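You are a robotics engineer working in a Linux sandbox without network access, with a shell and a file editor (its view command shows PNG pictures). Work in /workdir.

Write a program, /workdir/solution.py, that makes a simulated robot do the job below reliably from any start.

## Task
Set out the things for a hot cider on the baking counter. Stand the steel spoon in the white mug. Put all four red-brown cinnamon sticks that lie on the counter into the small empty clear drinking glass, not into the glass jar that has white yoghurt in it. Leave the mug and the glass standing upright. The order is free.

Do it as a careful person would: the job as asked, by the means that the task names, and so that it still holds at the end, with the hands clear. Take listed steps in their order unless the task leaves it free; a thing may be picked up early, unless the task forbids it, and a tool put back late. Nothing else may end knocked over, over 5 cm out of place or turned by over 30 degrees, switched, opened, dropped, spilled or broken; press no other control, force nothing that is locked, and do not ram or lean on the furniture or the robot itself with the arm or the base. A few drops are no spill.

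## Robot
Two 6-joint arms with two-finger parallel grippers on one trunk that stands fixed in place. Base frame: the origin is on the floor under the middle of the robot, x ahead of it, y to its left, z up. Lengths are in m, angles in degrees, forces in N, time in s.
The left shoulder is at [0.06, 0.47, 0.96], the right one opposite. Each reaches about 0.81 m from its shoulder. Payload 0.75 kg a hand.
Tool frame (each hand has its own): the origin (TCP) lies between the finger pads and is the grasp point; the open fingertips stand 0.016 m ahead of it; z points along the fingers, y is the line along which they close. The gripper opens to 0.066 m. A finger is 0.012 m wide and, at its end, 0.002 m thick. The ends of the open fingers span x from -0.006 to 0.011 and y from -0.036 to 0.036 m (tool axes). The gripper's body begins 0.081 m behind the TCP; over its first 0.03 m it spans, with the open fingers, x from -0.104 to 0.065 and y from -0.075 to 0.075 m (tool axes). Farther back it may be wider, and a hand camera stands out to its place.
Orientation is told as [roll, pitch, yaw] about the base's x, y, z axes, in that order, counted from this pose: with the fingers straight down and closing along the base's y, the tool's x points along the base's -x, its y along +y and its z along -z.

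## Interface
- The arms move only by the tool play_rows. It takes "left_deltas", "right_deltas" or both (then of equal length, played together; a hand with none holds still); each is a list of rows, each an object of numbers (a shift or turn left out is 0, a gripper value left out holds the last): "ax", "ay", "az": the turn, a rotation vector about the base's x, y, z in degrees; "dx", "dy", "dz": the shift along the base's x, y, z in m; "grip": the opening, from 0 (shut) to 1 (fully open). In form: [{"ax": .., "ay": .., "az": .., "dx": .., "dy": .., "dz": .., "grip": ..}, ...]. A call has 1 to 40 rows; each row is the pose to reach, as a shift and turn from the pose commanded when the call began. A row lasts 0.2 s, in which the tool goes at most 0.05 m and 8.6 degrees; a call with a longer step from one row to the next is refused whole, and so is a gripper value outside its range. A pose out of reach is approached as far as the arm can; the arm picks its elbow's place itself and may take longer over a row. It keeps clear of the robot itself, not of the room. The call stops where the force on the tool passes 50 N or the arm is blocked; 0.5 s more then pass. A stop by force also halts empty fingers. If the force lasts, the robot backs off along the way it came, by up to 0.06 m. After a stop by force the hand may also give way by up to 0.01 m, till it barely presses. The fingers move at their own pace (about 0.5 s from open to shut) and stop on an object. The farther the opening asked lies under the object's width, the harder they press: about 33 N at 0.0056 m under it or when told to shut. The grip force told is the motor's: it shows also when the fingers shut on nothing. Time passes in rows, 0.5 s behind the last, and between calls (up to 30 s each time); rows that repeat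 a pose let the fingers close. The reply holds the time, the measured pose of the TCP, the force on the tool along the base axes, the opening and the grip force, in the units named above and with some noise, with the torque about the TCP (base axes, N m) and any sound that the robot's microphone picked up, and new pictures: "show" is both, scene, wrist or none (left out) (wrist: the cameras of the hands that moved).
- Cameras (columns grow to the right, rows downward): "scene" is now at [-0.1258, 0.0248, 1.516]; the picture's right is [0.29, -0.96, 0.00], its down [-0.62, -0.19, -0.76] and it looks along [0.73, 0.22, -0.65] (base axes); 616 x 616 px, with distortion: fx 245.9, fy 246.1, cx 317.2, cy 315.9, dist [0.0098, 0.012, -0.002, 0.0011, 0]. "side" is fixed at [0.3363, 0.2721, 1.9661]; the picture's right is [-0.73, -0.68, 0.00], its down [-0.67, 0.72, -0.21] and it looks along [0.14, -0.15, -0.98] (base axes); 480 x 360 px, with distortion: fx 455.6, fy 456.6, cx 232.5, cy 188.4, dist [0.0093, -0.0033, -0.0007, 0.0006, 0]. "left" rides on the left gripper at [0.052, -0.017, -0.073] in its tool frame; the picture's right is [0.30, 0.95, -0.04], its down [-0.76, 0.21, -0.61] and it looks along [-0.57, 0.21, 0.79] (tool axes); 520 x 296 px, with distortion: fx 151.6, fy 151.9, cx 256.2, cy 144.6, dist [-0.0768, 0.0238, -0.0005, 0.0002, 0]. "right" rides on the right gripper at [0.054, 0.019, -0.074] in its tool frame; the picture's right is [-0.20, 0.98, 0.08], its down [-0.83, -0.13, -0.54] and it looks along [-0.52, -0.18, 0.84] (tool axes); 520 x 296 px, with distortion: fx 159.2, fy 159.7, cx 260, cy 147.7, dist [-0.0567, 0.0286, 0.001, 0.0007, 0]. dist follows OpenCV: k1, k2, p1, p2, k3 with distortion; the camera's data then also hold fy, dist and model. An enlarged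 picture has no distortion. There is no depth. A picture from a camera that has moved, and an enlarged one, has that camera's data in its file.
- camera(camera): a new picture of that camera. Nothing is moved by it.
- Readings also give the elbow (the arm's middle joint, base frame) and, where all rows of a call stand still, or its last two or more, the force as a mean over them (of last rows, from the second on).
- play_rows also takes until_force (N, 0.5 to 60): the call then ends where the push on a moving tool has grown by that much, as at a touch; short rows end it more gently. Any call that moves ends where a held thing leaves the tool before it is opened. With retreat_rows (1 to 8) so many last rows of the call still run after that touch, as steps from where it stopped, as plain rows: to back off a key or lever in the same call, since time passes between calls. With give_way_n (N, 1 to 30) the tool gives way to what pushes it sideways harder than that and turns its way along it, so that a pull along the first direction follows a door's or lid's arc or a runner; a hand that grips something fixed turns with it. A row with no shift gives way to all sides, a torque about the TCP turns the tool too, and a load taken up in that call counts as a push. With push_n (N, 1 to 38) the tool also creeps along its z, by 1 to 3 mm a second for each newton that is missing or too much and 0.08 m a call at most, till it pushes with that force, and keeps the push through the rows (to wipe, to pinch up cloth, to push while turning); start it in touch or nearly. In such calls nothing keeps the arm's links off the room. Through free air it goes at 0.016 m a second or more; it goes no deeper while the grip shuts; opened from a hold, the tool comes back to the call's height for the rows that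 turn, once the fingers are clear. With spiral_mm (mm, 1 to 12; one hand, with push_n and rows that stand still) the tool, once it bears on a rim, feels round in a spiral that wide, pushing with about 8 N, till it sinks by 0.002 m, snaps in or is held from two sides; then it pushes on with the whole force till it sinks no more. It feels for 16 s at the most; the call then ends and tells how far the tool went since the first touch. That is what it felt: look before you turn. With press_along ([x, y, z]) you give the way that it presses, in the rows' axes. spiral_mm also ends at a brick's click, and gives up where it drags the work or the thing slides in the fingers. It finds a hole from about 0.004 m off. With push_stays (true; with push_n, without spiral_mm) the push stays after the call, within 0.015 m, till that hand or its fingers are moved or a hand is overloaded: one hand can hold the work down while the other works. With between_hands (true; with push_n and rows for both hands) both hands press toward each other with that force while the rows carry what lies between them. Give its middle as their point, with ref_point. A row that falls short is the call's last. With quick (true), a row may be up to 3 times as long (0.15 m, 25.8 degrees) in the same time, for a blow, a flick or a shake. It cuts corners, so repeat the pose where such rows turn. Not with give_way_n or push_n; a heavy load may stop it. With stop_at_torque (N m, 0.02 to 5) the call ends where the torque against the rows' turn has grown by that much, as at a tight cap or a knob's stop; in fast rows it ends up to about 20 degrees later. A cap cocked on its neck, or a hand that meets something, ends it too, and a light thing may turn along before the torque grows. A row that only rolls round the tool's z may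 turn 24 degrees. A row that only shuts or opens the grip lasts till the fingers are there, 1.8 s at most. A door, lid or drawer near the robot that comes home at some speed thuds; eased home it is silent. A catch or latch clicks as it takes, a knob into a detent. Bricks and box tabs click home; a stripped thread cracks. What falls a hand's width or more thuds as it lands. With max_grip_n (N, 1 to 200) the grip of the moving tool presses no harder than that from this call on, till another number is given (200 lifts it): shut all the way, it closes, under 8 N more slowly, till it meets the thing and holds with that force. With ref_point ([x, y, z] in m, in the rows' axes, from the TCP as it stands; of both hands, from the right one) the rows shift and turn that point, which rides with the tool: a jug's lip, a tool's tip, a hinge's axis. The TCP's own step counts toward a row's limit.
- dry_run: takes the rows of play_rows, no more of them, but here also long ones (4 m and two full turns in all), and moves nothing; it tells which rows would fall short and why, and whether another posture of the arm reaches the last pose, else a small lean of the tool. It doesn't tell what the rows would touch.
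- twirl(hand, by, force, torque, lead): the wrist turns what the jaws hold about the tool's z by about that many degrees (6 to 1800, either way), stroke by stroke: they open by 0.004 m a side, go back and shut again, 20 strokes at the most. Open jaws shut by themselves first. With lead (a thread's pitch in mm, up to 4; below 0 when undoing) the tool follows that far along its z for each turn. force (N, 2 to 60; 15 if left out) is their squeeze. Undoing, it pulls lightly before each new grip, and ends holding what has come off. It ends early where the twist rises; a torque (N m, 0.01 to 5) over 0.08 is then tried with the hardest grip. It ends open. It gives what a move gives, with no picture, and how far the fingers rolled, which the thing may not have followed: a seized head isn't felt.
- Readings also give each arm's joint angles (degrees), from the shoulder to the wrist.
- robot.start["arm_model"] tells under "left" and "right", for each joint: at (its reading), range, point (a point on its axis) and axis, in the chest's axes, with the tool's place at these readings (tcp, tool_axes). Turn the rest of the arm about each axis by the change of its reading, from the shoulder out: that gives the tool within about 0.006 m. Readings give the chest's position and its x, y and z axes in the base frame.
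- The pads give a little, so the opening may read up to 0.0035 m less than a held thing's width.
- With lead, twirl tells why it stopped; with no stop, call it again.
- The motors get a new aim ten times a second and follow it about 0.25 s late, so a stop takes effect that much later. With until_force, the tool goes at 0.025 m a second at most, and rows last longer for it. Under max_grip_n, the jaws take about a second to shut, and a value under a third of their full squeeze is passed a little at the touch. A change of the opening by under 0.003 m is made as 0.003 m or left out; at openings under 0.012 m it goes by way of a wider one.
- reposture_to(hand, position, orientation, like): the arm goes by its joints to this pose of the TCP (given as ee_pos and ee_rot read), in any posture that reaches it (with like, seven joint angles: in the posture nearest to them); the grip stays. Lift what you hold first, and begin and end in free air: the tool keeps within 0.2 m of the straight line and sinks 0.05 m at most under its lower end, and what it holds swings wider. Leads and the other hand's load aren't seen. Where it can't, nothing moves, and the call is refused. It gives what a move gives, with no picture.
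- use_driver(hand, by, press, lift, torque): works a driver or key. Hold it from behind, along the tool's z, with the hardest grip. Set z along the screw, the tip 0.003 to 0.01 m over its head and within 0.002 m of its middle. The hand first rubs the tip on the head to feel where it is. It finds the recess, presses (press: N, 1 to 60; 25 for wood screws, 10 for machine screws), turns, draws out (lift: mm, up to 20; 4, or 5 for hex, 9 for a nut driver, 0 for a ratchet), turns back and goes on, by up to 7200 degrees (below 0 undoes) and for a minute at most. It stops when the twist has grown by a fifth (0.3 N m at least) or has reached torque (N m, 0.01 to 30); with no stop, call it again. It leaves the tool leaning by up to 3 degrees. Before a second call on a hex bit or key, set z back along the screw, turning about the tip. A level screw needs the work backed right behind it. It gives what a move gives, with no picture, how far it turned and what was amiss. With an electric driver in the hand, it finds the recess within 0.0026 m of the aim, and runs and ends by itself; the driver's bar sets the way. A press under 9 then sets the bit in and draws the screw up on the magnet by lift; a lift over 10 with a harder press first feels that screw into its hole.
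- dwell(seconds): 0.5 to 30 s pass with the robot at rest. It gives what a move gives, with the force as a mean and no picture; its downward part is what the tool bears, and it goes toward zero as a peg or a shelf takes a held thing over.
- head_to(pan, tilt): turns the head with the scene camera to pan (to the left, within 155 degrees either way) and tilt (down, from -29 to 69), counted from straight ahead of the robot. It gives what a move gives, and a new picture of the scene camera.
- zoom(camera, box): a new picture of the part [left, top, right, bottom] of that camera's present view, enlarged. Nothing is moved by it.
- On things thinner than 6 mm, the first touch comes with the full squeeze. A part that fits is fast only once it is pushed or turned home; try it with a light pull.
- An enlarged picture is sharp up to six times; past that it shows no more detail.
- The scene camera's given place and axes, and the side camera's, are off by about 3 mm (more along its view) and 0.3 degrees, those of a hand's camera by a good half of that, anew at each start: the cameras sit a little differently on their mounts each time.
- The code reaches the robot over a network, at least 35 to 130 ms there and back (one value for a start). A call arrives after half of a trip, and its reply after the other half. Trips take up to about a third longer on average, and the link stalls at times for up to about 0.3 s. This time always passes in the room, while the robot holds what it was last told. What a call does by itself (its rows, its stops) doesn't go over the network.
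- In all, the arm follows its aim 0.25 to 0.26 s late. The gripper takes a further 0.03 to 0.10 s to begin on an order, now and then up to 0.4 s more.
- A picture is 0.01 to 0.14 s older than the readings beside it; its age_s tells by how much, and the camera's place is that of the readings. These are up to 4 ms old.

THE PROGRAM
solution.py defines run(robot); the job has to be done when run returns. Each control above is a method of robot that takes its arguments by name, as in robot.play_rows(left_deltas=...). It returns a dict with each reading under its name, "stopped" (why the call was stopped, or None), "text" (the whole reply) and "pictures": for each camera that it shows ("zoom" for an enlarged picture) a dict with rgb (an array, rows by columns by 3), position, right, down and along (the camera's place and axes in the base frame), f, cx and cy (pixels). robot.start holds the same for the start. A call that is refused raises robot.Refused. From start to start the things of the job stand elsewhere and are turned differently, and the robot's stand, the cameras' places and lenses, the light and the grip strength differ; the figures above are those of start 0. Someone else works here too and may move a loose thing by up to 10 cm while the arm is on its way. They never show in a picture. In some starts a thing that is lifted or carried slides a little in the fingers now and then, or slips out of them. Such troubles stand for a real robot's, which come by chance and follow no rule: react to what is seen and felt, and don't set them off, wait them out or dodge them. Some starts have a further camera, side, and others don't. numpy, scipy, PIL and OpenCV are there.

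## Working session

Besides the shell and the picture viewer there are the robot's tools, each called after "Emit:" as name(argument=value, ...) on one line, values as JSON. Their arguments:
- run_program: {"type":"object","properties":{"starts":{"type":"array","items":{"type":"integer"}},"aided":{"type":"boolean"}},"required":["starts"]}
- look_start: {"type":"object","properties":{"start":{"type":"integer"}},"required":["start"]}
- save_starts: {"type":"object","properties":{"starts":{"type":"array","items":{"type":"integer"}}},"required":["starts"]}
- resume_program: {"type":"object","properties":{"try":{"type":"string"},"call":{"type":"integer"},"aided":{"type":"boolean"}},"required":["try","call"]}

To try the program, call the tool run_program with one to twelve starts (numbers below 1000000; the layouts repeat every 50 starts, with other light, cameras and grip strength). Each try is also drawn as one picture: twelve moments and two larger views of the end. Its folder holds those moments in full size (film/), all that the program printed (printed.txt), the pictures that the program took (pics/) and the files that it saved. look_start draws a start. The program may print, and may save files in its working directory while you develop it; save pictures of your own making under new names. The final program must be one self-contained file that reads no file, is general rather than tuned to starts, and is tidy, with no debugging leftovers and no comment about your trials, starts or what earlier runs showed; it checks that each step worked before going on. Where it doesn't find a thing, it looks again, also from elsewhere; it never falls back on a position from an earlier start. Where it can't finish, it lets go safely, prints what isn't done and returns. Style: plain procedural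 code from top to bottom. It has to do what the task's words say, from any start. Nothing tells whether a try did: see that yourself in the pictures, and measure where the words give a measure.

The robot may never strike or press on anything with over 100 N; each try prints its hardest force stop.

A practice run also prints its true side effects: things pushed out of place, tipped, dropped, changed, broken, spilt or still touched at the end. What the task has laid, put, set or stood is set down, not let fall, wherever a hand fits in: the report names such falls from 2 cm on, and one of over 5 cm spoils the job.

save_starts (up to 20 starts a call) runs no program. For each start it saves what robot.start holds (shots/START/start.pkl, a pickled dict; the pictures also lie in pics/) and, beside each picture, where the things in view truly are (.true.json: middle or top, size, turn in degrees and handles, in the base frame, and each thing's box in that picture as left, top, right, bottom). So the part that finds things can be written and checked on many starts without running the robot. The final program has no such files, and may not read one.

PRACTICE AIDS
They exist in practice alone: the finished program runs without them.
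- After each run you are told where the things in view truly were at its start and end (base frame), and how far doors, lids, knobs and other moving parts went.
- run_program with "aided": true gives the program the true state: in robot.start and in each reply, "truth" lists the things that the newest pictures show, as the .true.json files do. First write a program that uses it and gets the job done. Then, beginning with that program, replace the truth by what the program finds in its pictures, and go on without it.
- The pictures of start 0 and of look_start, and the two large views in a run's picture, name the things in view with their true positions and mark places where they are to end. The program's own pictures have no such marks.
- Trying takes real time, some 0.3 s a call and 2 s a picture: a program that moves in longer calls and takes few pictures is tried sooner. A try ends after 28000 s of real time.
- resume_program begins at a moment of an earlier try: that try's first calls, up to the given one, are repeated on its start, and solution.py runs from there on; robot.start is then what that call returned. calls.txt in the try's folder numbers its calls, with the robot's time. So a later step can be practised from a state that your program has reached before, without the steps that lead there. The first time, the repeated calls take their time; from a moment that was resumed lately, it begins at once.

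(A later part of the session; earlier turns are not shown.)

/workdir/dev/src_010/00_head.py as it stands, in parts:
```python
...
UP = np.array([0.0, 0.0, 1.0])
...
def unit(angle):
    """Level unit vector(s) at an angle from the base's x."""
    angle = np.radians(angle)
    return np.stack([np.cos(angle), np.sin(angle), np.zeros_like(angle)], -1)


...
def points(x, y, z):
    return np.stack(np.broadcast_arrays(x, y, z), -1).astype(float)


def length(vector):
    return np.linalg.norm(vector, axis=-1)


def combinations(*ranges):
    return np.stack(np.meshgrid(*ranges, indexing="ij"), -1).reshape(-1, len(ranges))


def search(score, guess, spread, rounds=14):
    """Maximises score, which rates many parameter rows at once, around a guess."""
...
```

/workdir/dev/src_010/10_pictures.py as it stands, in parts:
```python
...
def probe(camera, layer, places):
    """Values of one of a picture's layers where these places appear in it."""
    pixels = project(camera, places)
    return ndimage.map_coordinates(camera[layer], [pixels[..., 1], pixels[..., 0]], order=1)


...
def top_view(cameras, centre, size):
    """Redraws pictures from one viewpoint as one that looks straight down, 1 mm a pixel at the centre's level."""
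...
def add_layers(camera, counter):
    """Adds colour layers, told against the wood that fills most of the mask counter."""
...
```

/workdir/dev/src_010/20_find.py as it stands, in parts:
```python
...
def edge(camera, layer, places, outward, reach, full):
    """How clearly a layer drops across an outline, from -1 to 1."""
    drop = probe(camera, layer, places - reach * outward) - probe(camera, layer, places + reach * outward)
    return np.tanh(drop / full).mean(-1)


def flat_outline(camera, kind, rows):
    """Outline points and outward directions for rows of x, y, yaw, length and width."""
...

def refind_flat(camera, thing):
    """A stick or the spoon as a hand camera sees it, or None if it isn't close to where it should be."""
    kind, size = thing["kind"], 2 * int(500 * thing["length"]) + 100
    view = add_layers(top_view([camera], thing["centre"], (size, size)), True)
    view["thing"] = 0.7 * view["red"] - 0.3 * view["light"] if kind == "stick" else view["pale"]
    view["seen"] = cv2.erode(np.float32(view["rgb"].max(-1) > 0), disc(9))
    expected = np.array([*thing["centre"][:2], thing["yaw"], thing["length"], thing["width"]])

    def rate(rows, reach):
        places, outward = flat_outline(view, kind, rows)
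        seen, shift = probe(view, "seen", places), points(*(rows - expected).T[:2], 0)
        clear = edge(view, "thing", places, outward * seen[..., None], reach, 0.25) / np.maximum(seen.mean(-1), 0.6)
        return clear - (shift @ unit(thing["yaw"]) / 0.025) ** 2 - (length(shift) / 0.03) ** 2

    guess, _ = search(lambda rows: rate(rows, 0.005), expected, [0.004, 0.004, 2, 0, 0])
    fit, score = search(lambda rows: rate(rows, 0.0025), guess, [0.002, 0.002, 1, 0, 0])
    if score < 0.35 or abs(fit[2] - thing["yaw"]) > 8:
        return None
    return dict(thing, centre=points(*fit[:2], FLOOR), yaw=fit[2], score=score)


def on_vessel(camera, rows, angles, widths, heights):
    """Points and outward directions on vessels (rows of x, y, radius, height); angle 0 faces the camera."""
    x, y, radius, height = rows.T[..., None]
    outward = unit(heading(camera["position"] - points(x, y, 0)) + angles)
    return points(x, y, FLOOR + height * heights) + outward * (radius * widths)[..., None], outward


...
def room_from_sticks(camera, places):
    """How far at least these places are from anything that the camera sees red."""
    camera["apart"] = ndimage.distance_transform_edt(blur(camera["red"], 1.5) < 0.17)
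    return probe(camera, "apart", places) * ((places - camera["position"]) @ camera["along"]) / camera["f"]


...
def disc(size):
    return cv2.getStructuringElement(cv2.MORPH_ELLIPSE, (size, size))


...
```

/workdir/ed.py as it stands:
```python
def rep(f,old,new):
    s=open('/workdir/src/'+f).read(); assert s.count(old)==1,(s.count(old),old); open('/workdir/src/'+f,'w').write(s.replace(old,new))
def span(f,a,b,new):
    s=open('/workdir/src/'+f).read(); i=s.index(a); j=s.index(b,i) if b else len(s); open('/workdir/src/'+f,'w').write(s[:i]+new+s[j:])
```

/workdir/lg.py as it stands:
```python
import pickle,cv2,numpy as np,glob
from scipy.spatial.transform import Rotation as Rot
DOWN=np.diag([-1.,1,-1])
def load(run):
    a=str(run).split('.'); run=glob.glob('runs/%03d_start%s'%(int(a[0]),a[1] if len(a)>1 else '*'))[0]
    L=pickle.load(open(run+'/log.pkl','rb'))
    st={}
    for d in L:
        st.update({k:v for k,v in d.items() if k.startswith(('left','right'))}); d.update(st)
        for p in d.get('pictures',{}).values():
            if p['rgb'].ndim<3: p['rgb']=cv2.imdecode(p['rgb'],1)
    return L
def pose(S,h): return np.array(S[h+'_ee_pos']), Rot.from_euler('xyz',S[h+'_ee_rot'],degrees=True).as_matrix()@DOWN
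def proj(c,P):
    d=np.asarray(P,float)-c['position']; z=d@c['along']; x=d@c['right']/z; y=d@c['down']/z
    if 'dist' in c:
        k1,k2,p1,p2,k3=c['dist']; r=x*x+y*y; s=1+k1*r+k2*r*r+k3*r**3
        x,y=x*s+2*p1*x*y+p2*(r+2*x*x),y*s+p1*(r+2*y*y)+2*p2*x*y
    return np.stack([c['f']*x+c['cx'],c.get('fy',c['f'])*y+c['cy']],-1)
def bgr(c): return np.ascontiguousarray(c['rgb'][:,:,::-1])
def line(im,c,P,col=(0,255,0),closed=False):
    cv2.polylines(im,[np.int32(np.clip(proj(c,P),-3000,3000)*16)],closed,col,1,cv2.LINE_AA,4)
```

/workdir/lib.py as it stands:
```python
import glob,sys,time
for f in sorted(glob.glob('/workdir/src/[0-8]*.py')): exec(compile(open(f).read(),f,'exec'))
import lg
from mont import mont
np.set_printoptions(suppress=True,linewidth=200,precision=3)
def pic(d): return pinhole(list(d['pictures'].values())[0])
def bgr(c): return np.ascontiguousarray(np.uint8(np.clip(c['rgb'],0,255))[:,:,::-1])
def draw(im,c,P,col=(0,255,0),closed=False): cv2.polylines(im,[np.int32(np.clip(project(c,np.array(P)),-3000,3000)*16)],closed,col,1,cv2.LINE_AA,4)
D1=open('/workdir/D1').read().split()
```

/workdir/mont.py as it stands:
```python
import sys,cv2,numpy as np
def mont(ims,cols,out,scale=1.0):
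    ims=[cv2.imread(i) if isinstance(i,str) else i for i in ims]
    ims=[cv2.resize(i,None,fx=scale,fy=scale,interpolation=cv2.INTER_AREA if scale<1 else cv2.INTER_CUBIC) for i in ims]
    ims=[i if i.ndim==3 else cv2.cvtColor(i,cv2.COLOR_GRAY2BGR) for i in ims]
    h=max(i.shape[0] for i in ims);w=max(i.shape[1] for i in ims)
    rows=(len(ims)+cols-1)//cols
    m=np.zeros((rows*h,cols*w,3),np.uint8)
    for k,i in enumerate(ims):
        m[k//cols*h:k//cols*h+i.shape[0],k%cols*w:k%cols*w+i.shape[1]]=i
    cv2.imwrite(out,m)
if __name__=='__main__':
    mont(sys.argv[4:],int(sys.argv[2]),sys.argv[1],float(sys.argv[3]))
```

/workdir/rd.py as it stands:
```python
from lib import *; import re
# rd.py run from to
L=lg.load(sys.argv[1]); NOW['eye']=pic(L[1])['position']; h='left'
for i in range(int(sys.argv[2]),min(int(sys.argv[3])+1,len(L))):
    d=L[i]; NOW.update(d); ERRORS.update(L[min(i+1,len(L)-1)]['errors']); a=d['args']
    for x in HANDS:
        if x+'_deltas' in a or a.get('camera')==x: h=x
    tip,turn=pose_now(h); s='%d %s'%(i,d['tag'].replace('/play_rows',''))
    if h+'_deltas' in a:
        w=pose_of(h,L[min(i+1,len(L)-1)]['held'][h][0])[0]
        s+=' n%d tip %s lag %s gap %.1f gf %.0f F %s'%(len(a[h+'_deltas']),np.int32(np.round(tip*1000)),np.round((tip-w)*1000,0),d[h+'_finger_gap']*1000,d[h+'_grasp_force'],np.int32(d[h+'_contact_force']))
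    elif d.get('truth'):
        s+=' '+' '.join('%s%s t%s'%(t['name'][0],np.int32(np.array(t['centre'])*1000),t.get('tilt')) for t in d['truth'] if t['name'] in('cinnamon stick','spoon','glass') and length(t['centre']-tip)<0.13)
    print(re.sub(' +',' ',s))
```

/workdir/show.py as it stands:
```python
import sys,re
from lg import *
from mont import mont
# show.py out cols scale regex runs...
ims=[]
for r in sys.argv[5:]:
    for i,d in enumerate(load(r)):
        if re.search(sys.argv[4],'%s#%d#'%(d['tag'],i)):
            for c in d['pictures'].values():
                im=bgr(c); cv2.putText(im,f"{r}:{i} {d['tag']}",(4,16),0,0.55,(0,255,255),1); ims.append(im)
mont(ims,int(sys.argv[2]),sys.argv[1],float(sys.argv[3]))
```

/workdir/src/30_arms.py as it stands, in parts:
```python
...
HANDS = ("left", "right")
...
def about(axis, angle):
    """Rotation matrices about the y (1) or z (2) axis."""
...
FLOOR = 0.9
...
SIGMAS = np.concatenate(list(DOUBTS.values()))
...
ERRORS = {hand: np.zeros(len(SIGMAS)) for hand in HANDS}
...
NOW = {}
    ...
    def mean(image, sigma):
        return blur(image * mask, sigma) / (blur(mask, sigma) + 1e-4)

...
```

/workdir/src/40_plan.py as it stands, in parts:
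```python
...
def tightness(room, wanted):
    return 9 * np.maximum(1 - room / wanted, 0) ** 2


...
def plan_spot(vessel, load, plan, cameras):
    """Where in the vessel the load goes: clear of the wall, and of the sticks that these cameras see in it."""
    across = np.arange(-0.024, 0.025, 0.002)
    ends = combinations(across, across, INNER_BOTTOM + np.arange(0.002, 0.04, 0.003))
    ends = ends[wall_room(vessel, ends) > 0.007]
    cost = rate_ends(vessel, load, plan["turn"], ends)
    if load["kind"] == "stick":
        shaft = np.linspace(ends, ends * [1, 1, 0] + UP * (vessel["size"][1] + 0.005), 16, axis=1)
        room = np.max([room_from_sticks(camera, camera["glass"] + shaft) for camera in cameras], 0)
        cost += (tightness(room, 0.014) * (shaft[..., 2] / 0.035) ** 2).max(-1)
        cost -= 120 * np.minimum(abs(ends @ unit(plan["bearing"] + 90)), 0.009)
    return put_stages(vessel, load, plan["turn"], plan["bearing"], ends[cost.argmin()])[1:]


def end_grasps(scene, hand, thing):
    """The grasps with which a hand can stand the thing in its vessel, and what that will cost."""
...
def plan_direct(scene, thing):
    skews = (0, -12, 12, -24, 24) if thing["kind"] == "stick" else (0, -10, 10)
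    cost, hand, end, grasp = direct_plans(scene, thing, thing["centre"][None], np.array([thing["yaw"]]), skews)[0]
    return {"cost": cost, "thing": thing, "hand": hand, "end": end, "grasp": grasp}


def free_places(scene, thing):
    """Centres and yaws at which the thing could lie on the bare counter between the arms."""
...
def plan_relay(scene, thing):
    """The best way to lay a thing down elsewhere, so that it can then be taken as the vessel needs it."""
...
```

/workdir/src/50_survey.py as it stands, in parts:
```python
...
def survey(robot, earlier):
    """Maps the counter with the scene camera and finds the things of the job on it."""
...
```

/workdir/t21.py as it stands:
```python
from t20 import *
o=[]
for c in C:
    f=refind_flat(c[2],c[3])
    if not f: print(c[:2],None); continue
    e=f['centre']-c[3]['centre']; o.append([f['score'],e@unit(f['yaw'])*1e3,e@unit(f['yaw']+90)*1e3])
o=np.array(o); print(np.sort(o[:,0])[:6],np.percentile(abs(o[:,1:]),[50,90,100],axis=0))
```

View /workdir/v/a.png

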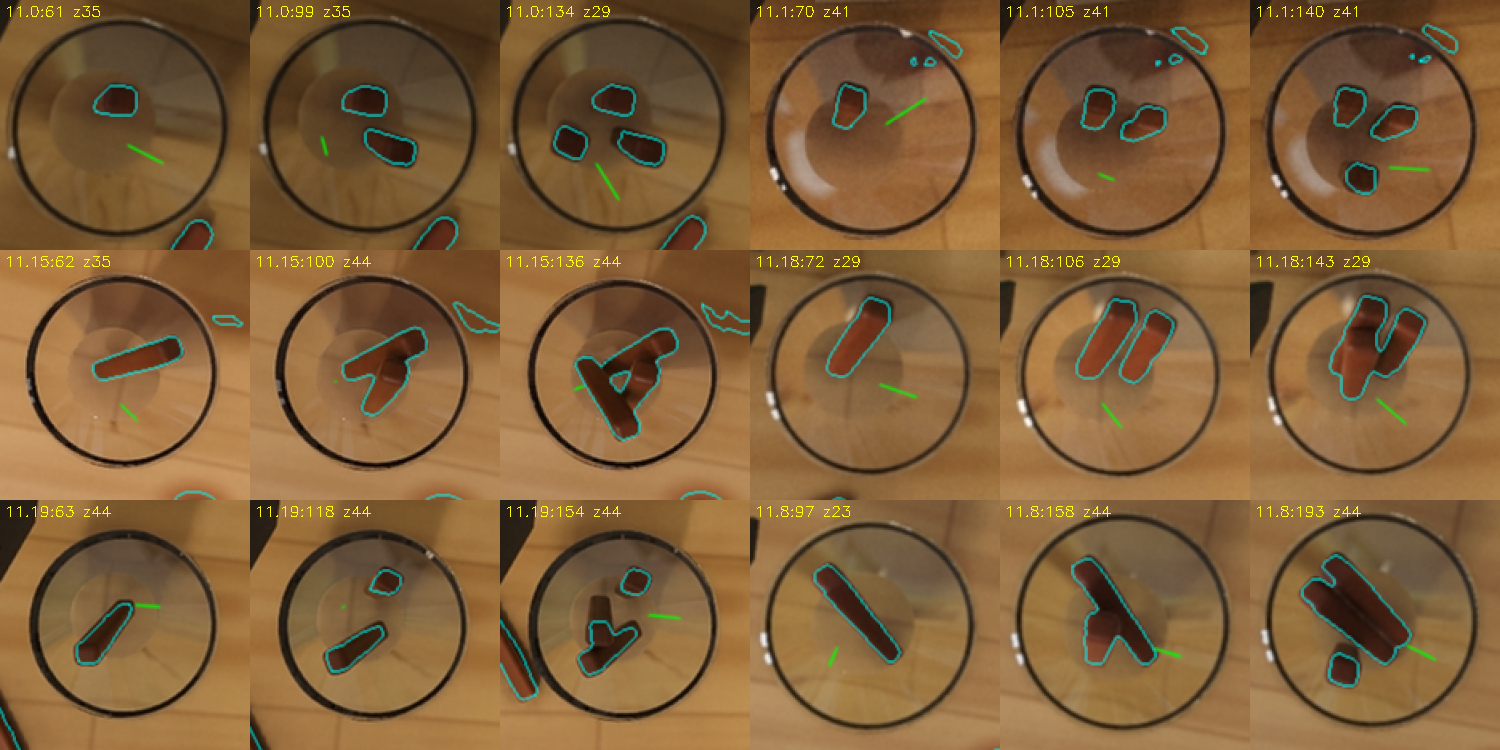

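```bash
cd /workdir; python3 rd.py 11.19 11 23; python3 rd.py 11.19 87 97; python3 - <<'E'
from lib import *
L=lg.load('11.19')
for i in (17,19,92,93): print(i,L[i]['left_joint angles'],L[i]['left_ee_pos'],L[i]['left_ee_rot'])
E
grep -E "^(9|10|12|14|15|16|88|89|90|91) " runs/011_start19/trace.txt | cut -c1-150; python3 show.py v/a.png 3 1.1 'take.*#(12|14|15|88|90|91)#' 11.19
```

```text
11 take/travel n24 tip [321 263 966] lag [0. 0. 0.] gap 28.1 gf 0 F [0 0 6]
12 take/cameraleft c[335 265 906] t0
13 take/settle n2 tip [317 264 948] lag [0. 0. 0.] gap 28.1 gf 0 F [-1 -1 7]
14 take/settle n1 tip [318 264 946] lag [0. 0. 0.] gap 28.1 gf 0 F [-3 11 -1]
15 take/cameraleft c[335 265 906] t0
16 take/settle n2 tip [318 263 922] lag [0. 0. 0.] gap 28.1 gf 0 F [ 0 -1 6]
17 take/touch_down n2 tip [318 263 901] lag [-1. -0. -0.] gap 28.1 gf 0 F [ 0 -2 5]
18 take/touch_down n1 tip [318 263 899] lag [-0. -0. 2.] gap 27.7 gf 0 F [-2 0 10]
19 take/touch_down n1 tip [317 263 905] lag [-0. -1. 6.] gap 27.2 gf 0 F [-8 4 19]
20 take/straight n1 tip [316 263 905] lag [-2. -1. -1.] gap 27.7 gf 0 F [-5 0 -8]
21 take/set_fingers n3 tip [319 263 907] lag [ 0. -1. 0.] gap 8.8 gf 14 F [ 0 -1 0]
22 take/straight n4 tip [318 265 965] lag [0. 0. 0.] gap 8.8 gf 14 F [ 0 -1 -9]
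23 put/travel n40 tip [ 486 82 1091] lag [ 168. -183. 126.] gap 8.8 gf 14 F [ 13 -20 7]
87 take/travel n24 tip [454 129 964] lag [0. 0. 0.] gap 27.0 gf 0 F [-9 15 0]
88 take/cameraleft c[547 75 944] t90 g[531 81 950] t0 c[470 142 906] t0 c[521 83 943] t112
89 take/settle n2 tip [455 131 947] lag [0. 0. 0.] gap 27.0 gf 0 F [ 0 -2 5]
90 take/cameraleft c[547 75 944] t90 g[531 81 950] t0 c[512 141 906] t0 c[521 83 943] t112 c[436 11 906] t0
91 take/settle n2 tip [462 131 922] lag [0. 0. 0.] gap 27.0 gf 0 F [ 1 -2 6]
92 take/touch_down n2 tip [464 130 908] lag [ 0. -0. 8.] gap 27.7 gf 2 F [-2 -4 14]
93 take/straight n1 tip [463 129 908] lag [-0. -0. 1.] gap 27.0 gf 0 F [ 3 -4 -6]
94 take/set_fingers n3 tip [463 129 908] lag [-0. -1. 2.] gap 0.0 gf 0 F [ 2 -3 -6]
95 take/set_fingers n3 tip [463 129 908] lag [-0. -1. 2.] gap 28.1 gf 0 F [ 3 -3 -5]
96 take/straight n5 tip [463 129 967] lag [0. 0. 0.] gap 28.1 gf 0 F [ 0 0 -8]
97 travel n24 tip [ 262 468 1208] lag [0. 0. 0.] gap 28.1 gf 0 F [ 3 -1 -7]
17 [64.7, -4.3, 0.0, 138.5, -65.4, 51.1, 113.1] [0.3147, 0.2624, 0.9203] [6.2, -47.7, -0.5]
19 [64.9, -3.9, 0.0, 139.1, -67.0, 50.8, 115.4] [0.3151, 0.2618, 0.9184] [5.3, -48.4, 0.1]
92 [57.0, 32.9, 0.0, 80.9, -52.5, 69.9, 99.7] [0.459, 0.1284, 0.926] [5.5, -48.4, 19.3]
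93 [57.0, 32.8, 0.0, 81.0, -51.9, 69.9, 99.4] [0.458, 0.1283, 0.9256] [5.5, -47.9, 19.3]
9 learn True (4.714,-1.909,7.086,-2.697,-2.163,0.6308)
9 locate_hand True
10 learn True (-6.545,-1.389,6.57,1.271,-1.41,6.48)
10 locate_hand True
10 survey {glass={kind=glass centre=(0.5328,0.0796,0.9) size=(0.03,0.0981) score=0.7906} mug={kind=mug centre=(0.4848,-0.0956,0.9) size=(0.043,0.1039)
10 next_plan {cost=3.594 thing={kind=stick centre=(0.3383,0.2654,0.9) yaw=5.815 length=0.0655 score=0.8477} hand=left end=0 grasp=(45,0,0.0197)}
12 learn True (-1.055,-3.845,-5.109,-1.001,0.3207,-1.347)
12 locate_hand True
12 refind_flat {kind=stick centre=(0.3382,0.2651,0.9) yaw=5.097 length=0.0655 score=0.8515}
15 learn True (1.672,1.288,-0.6288,-0.3358,0.1932,-0.8331)
15 locate_hand True
15 refind_flat {kind=stick centre=(0.3383,0.2652,0.9) yaw=5.298 length=0.0655 score=0.8098}
88 learn True (0.4538,-1.733,-0.3861,0.1717,-0.1894,0.3169)
88 locate_hand True
88 refind_flat {kind=stick centre=(0.4729,0.1393,0.9) yaw=25.18 length=0.0656 score=0.7802}
90 learn True (-0.2421,-0.8688,0.7282,0.0096,0.1078,-0.0586)
90 locate_hand True
90 refind_flat {kind=stick centre=(0.4811,0.1379,0.9) yaw=24.64 length=0.0656 score=0.5909}
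```

View /workdir/v/a.png

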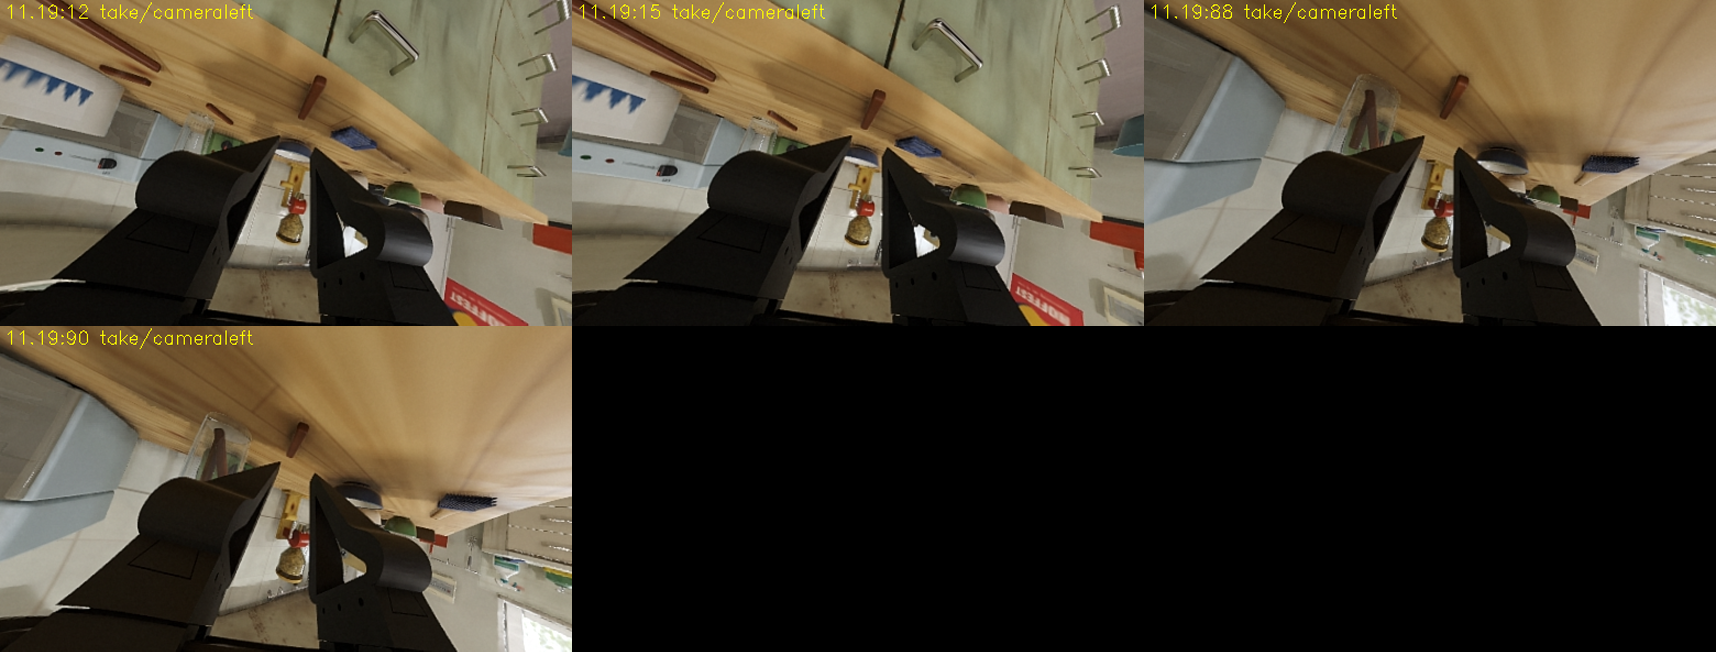

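```bash
cd /workdir; cat > e1.py <<'E'
from ed import *
span('20_find.py','def refind_flat','def on_vessel','''def refind_flat(camera, thing):
    """A stick or the spoon as a hand camera sees it, or None if it isn't close to where it should be."""
    kind, size, along = thing["kind"], 2 * int(500 * thing["length"]) + 160, unit(thing["yaw"])
    view = add_layers(top_view([camera], thing["centre"], (size, size)), True)
    view["thing"] = 0.7 * view["red"] - 0.3 * view["light"] if kind == "stick" else view["pale"]
    view["seen"] = cv2.erode(np.float32(view["rgb"].max(-1) > 0), disc(9))
    expected = np.array([*thing["centre"][:2], thing["yaw"], thing["length"], thing["width"]])

    def rate(rows, reach):
        places, outward = flat_outline(view, kind, rows)
        seen, shift = probe(view, "seen", places), points(*(rows - expected).T[:2], 0)
        clear = edge(view, "thing", places, outward * seen[..., None], reach, 0.25) / np.maximum(seen.mean(-1), 0.6)
        return clear - np.minimum((shift @ along / 0.025) ** 2 + (length(shift) / 0.03) ** 2, 0.08)

    steps = combinations(np.arange(-0.06, 0.061, 0.004), np.arange(-0.012, 0.013, 0.002), [-8, -4, 0, 4, 8], [0], [0])
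    steps[:, :3] = steps[:, :3] @ about(2, thing["yaw"]).T
    guess = expected + steps[rate(expected + steps, 0.003).argmax()]
    fit, score = search(lambda rows: rate(rows, 0.0025), guess, [0.002, 0.002, 1.5, 0, 0])
    if score < 0.35 or abs(fit[2] - thing["yaw"]) > 8 or length(fit[:2] - expected[:2]) > 0.011:
        return None
    return dict(thing, centre=points(*fit[:2], FLOOR), yaw=fit[2], score=score)


''')
span('40_plan.py','''        shaft = np.linspace(ends,''','''        cost -= 120''','''        shaft = ends[:, None] * [1, 1, 0] + np.outer(np.linspace(0.012, vessel["size"][1], 20), UP)
        room = np.max([room_from_sticks(camera, camera["glass"] + shaft) for camera in cameras], 0)
        held = shaft[..., 2] > ends[:, 2:] - 0.004
        cost += (tightness(room, 0.014) * (0.6 + held * (shaft[..., 2] / 0.035) ** 2)).max(-1)
''')
E
python3 e1.py; python3 t21.py; cat > rp.py <<'E'
from lib import *
class Fake:
    def __init__(s,L,i): s.L=L; s.i=i
    def __getattr__(s,n):
        def f(**k): s.i+=1; return s.L[s.i-1]
        return f
def scene_at(r,k=0):
    """replays the k-th survey of a run"""
    L=lg.load(r); NOW.update(L[1]); NOW['scene camera']=pic(L[1]); NOW['eye']=NOW['scene camera']['position']
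    S=[(i,t) for i,d in enumerate(L) for t in d.get('trace',[]) if t[0]=='survey']; e,t=S[k]; i=e
    while L[i-1]['tag'].startswith('survey'): i-=1
    import lib; keep=lib.locate_hand; lib.locate_hand=lambda *a:True
    sc=survey(Fake(L,i),t[1][1]); lib.locate_hand=keep
    for h in HANDS: ERRORS[h]=L[e]['errors'][h] if isinstance(L[e]['errors'],dict) else 0*SIGMAS
    for x in sc['sticks']+sc['spoons']: x['misses']=0
    return sc,L
E
cat > t27.py <<'E'
from rp import *
sc,L=scene_at('11.0',-1); sp=sc['spoons']; print(sp,sc['mug']['centre'],sc['mug']['size'],len(sc['mug']['handle']))
for h in HANDS: print(h,end_grasps(sc,h,sp[0]))
print(plan_direct(sc,sp[0])['cost'],len(free_places(sc,sp[0])[0]),plan_relay(sc,sp[0])['cost'])
v=sc['view']; H=(sc['room']<0).sum(-1)[::-1,::-1]
im=bgr(v); im[v['clear']<0.5]//=2
cv2.imwrite('v/a.png',np.hstack([cv2.resize(im,(700,400)),cv2.resize(cv2.applyColorMap(np.uint8(H*9),cv2.COLORMAP_JET),(700,400),interpolation=0)]))
E
python3 t27.py
```

```text
('8.12', 162) None
('8.3', 89) None
[0.471 0.526 0.541 0.598 0.604 0.614] [[0.73  0.433]
 [1.894 1.641]
 [9.659 3.62 ]]
[{'kind': 'spoon', 'centre': array([ 0.495, -0.05 ,  0.9  ]), 'yaw': np.float64(266.32613318378526), 'length': np.float64(0.18788114359609365), 'width': np.float64(0.04256150446869318), 'score': np.float64(0.7891868352890015), 'misses': 0}] [0.706 0.169 0.9  ] [0.043 0.109] 33
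left (array([[ 15.   ,   0.   ,   0.027],
       [  5.   ,   0.   ,   0.027],
       [ 25.   ,   0.   ,   0.027],
       [ -5.   ,   0.   ,   0.027],
       [-15.   ,   0.   ,   0.027]]), array([ 0.814,  2.55 ,  0.681,  5.35 , 16.408]))
right (array([[ 15.   ,   0.   ,   0.027],
       [  5.   ,   0.   ,   0.027],
       [ 25.   ,   0.   ,   0.027],
       [ -5.   ,   0.   ,   0.027],
       [-15.   ,   0.   ,   0.027]]), array([inf, inf, inf, inf, inf]))
inf 214 inf
```

View /workdir/v/a.png

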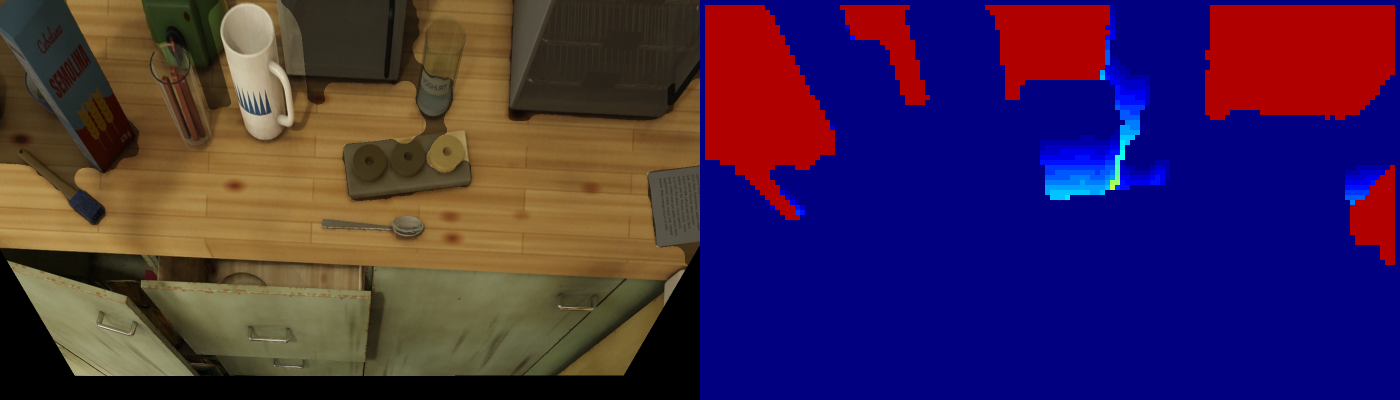

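```bash
cd /workdir; ls; wc -l src/*; cat mk.sh; cat src/00_head.py src/10_pictures.py
```

```text
D1
dev
e1.py
ed.py
ev.py
lg.py
lib.py
mk.py
mk.sh
mk2.py
mont.py
pics
rd.py
rp.py
runs
shots
show.py
sm.py
solution.py
src
start0
t1.py
t10.py
t11.py
t12.py
t13.py
t14.py
t15.py
t16.py
t17.py
t18.py
t19.py
t2.py
t20.py
t21.py
t22.py
t23.py
t24.py
t25.py
t26.py
t27.py
t3.py
t4.py
t5.py
t6.py
t7.py
t8.py
t9.py
tr.py
v
   40 src/00_head.py
   72 src/10_pictures.py
  207 src/20_find.py
  218 src/30_arms.py
  279 src/40_plan.py
   84 src/50_survey.py
   75 src/60_move.py
  164 src/70_job.py
   49 src/90_debug.py
 1188 total
#!/bin/bash
cd /workdir; if [ "$1" = final ]; then cat src/[0-8]*.py > solution.py; else cat src/[0-9]*.py > solution.py; fi; python3 -c "import solution"; wc -l solution.py
"""Puts the cinnamon sticks into the drinking glass and stands the spoon in the white mug."""
import cv2
import numpy as np
from scipy import ndimage
from scipy.spatial.transform import Rotation as Rot

UP = np.array([0.0, 0.0, 1.0])
RANDOM = np.random.default_rng(0)


def unit(angle):
    """Level unit vector(s) at an angle from the base's x."""
    angle = np.radians(angle)
    return np.stack([np.cos(angle), np.sin(angle), np.zeros_like(angle)], -1)


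def heading(vector):
    return np.degrees(np.arctan2(vector[..., 1], vector[..., 0]))


def points(x, y, z):
    return np.stack(np.broadcast_arrays(x, y, z), -1).astype(float)


def length(vector):
    return np.linalg.norm(vector, axis=-1)


def combinations(*ranges):
    return np.stack(np.meshgrid(*ranges, indexing="ij"), -1).reshape(-1, len(ranges))


def search(score, guess, spread, rounds=14):
    """Maximises score, which rates many parameter rows at once, around a guess."""
    guess, scatter = np.array(guess, float), np.diag(np.array(spread, float))
    for _ in range(rounds):
        rows = guess + RANDOM.standard_normal((300, len(scatter))) @ scatter
        best = rows[np.argsort(-score(rows))[:30]]
        guess, scatter = best.mean(0), (best - (guess + best.mean(0)) / 2) / np.sqrt(len(best))
    return guess, score(guess[None])[0]


# ---------------------------------------------------------------- pictures

def axes(camera):
    return np.array([camera["right"], camera["down"], camera["along"]]).T


def project(camera, places):
    local = (places - camera["position"]) @ axes(camera)
    return camera["f"] * local[..., :2] / np.maximum(local[..., 2:], 1e-3) + [camera["cx"], camera["cy"]]


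def ground(camera, level):
    """Where the ray of each pixel meets a level plane."""
    rows, columns = np.indices(camera["rgb"].shape[:2])
    rays = points(columns - camera["cx"], rows - camera["cy"], camera["f"]) @ axes(camera).T
    return camera["position"] + rays * (level - camera["position"][2]) / np.minimum(rays[..., 2:], -1e-3)


def warp(image, pixels):
    return cv2.remap(image, pixels.astype(np.float32), None, cv2.INTER_LINEAR)


def blur(image, sigma):
    return cv2.GaussianBlur(np.asarray(image, np.float32), (0, 0), sigma)


def probe(camera, layer, places):
    """Values of one of a picture's layers where these places appear in it."""
    pixels = project(camera, places)
    return ndimage.map_coordinates(camera[layer], [pixels[..., 1], pixels[..., 0]], order=1)


def pinhole(picture):
    """The picture without its lens distortion."""
    camera = {key: np.array(picture[key]) for key in ("rgb", "position", "right", "down", "along", "f", "cx", "cy")}
    if "dist" in picture:
        lens = np.array([[picture["f"], 0, picture["cx"]], [0, picture["fy"], picture["cy"]], [0, 0, 1]])
        plain = lens.copy()
        plain[1, 1] = picture["f"]
        camera["rgb"] = cv2.undistort(camera["rgb"], lens, np.array(picture["dist"], float), None, plain)
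    return camera


def top_view(cameras, centre, size):
    """Redraws pictures from one viewpoint as one that looks straight down, 1 mm a pixel at the centre's level."""
    eye = cameras[0]["position"]
    offset = (centre - eye) * 1000
    view = {"position": eye, "right": unit(-90), "down": unit(180), "along": -UP, "f": -offset[2],
            "cx": size[1] / 2 + offset[1], "cy": size[0] / 2 + offset[0], "rgb": np.zeros((*size, 3), np.float32)}
    places, total = ground(view, centre[2]), np.full(size, 1e-6)
    for camera in cameras:
        pixels = project(camera, places)
        weight = np.clip(np.minimum(pixels, np.array(camera["rgb"].shape[1::-1]) - 1 - pixels).min(-1), 0, 50)
        view["rgb"] += warp(camera["rgb"], pixels) * weight[..., None]
        total += weight
    view["rgb"] /= total[..., None]
    return view


def add_layers(camera, counter):
    """Adds colour layers, told against the wood that fills most of the mask counter."""
    red, green, blue = np.log(blur(camera["rgb"], 1) + 4).transpose(2, 0, 1)
    tones = green, red - green, green - blue
    wood = counter & (tones[0] > np.log(45)) & (tones[1] > 0.05) & (tones[2] > 0.2)
    light, red, yellow = (tone - np.median(tone[wood] if wood.any() else tone) for tone in tones)
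    camera.update(light=light, red=red, pale=-red - yellow, white=light - yellow)
    camera["line"] = cv2.morphologyEx(light, cv2.MORPH_BLACKHAT, cv2.getStructuringElement(cv2.MORPH_ELLIPSE, (11, 11)))
    camera["near line"] = blur(cv2.dilate(camera["line"], np.ones((3, 3))), 1)
    camera["wood"] = np.float32((red > -0.11) & (red < 0.45) & (yellow > -0.32 * (tones[2] - yellow)) & (light > -0.65))
    return camera
```

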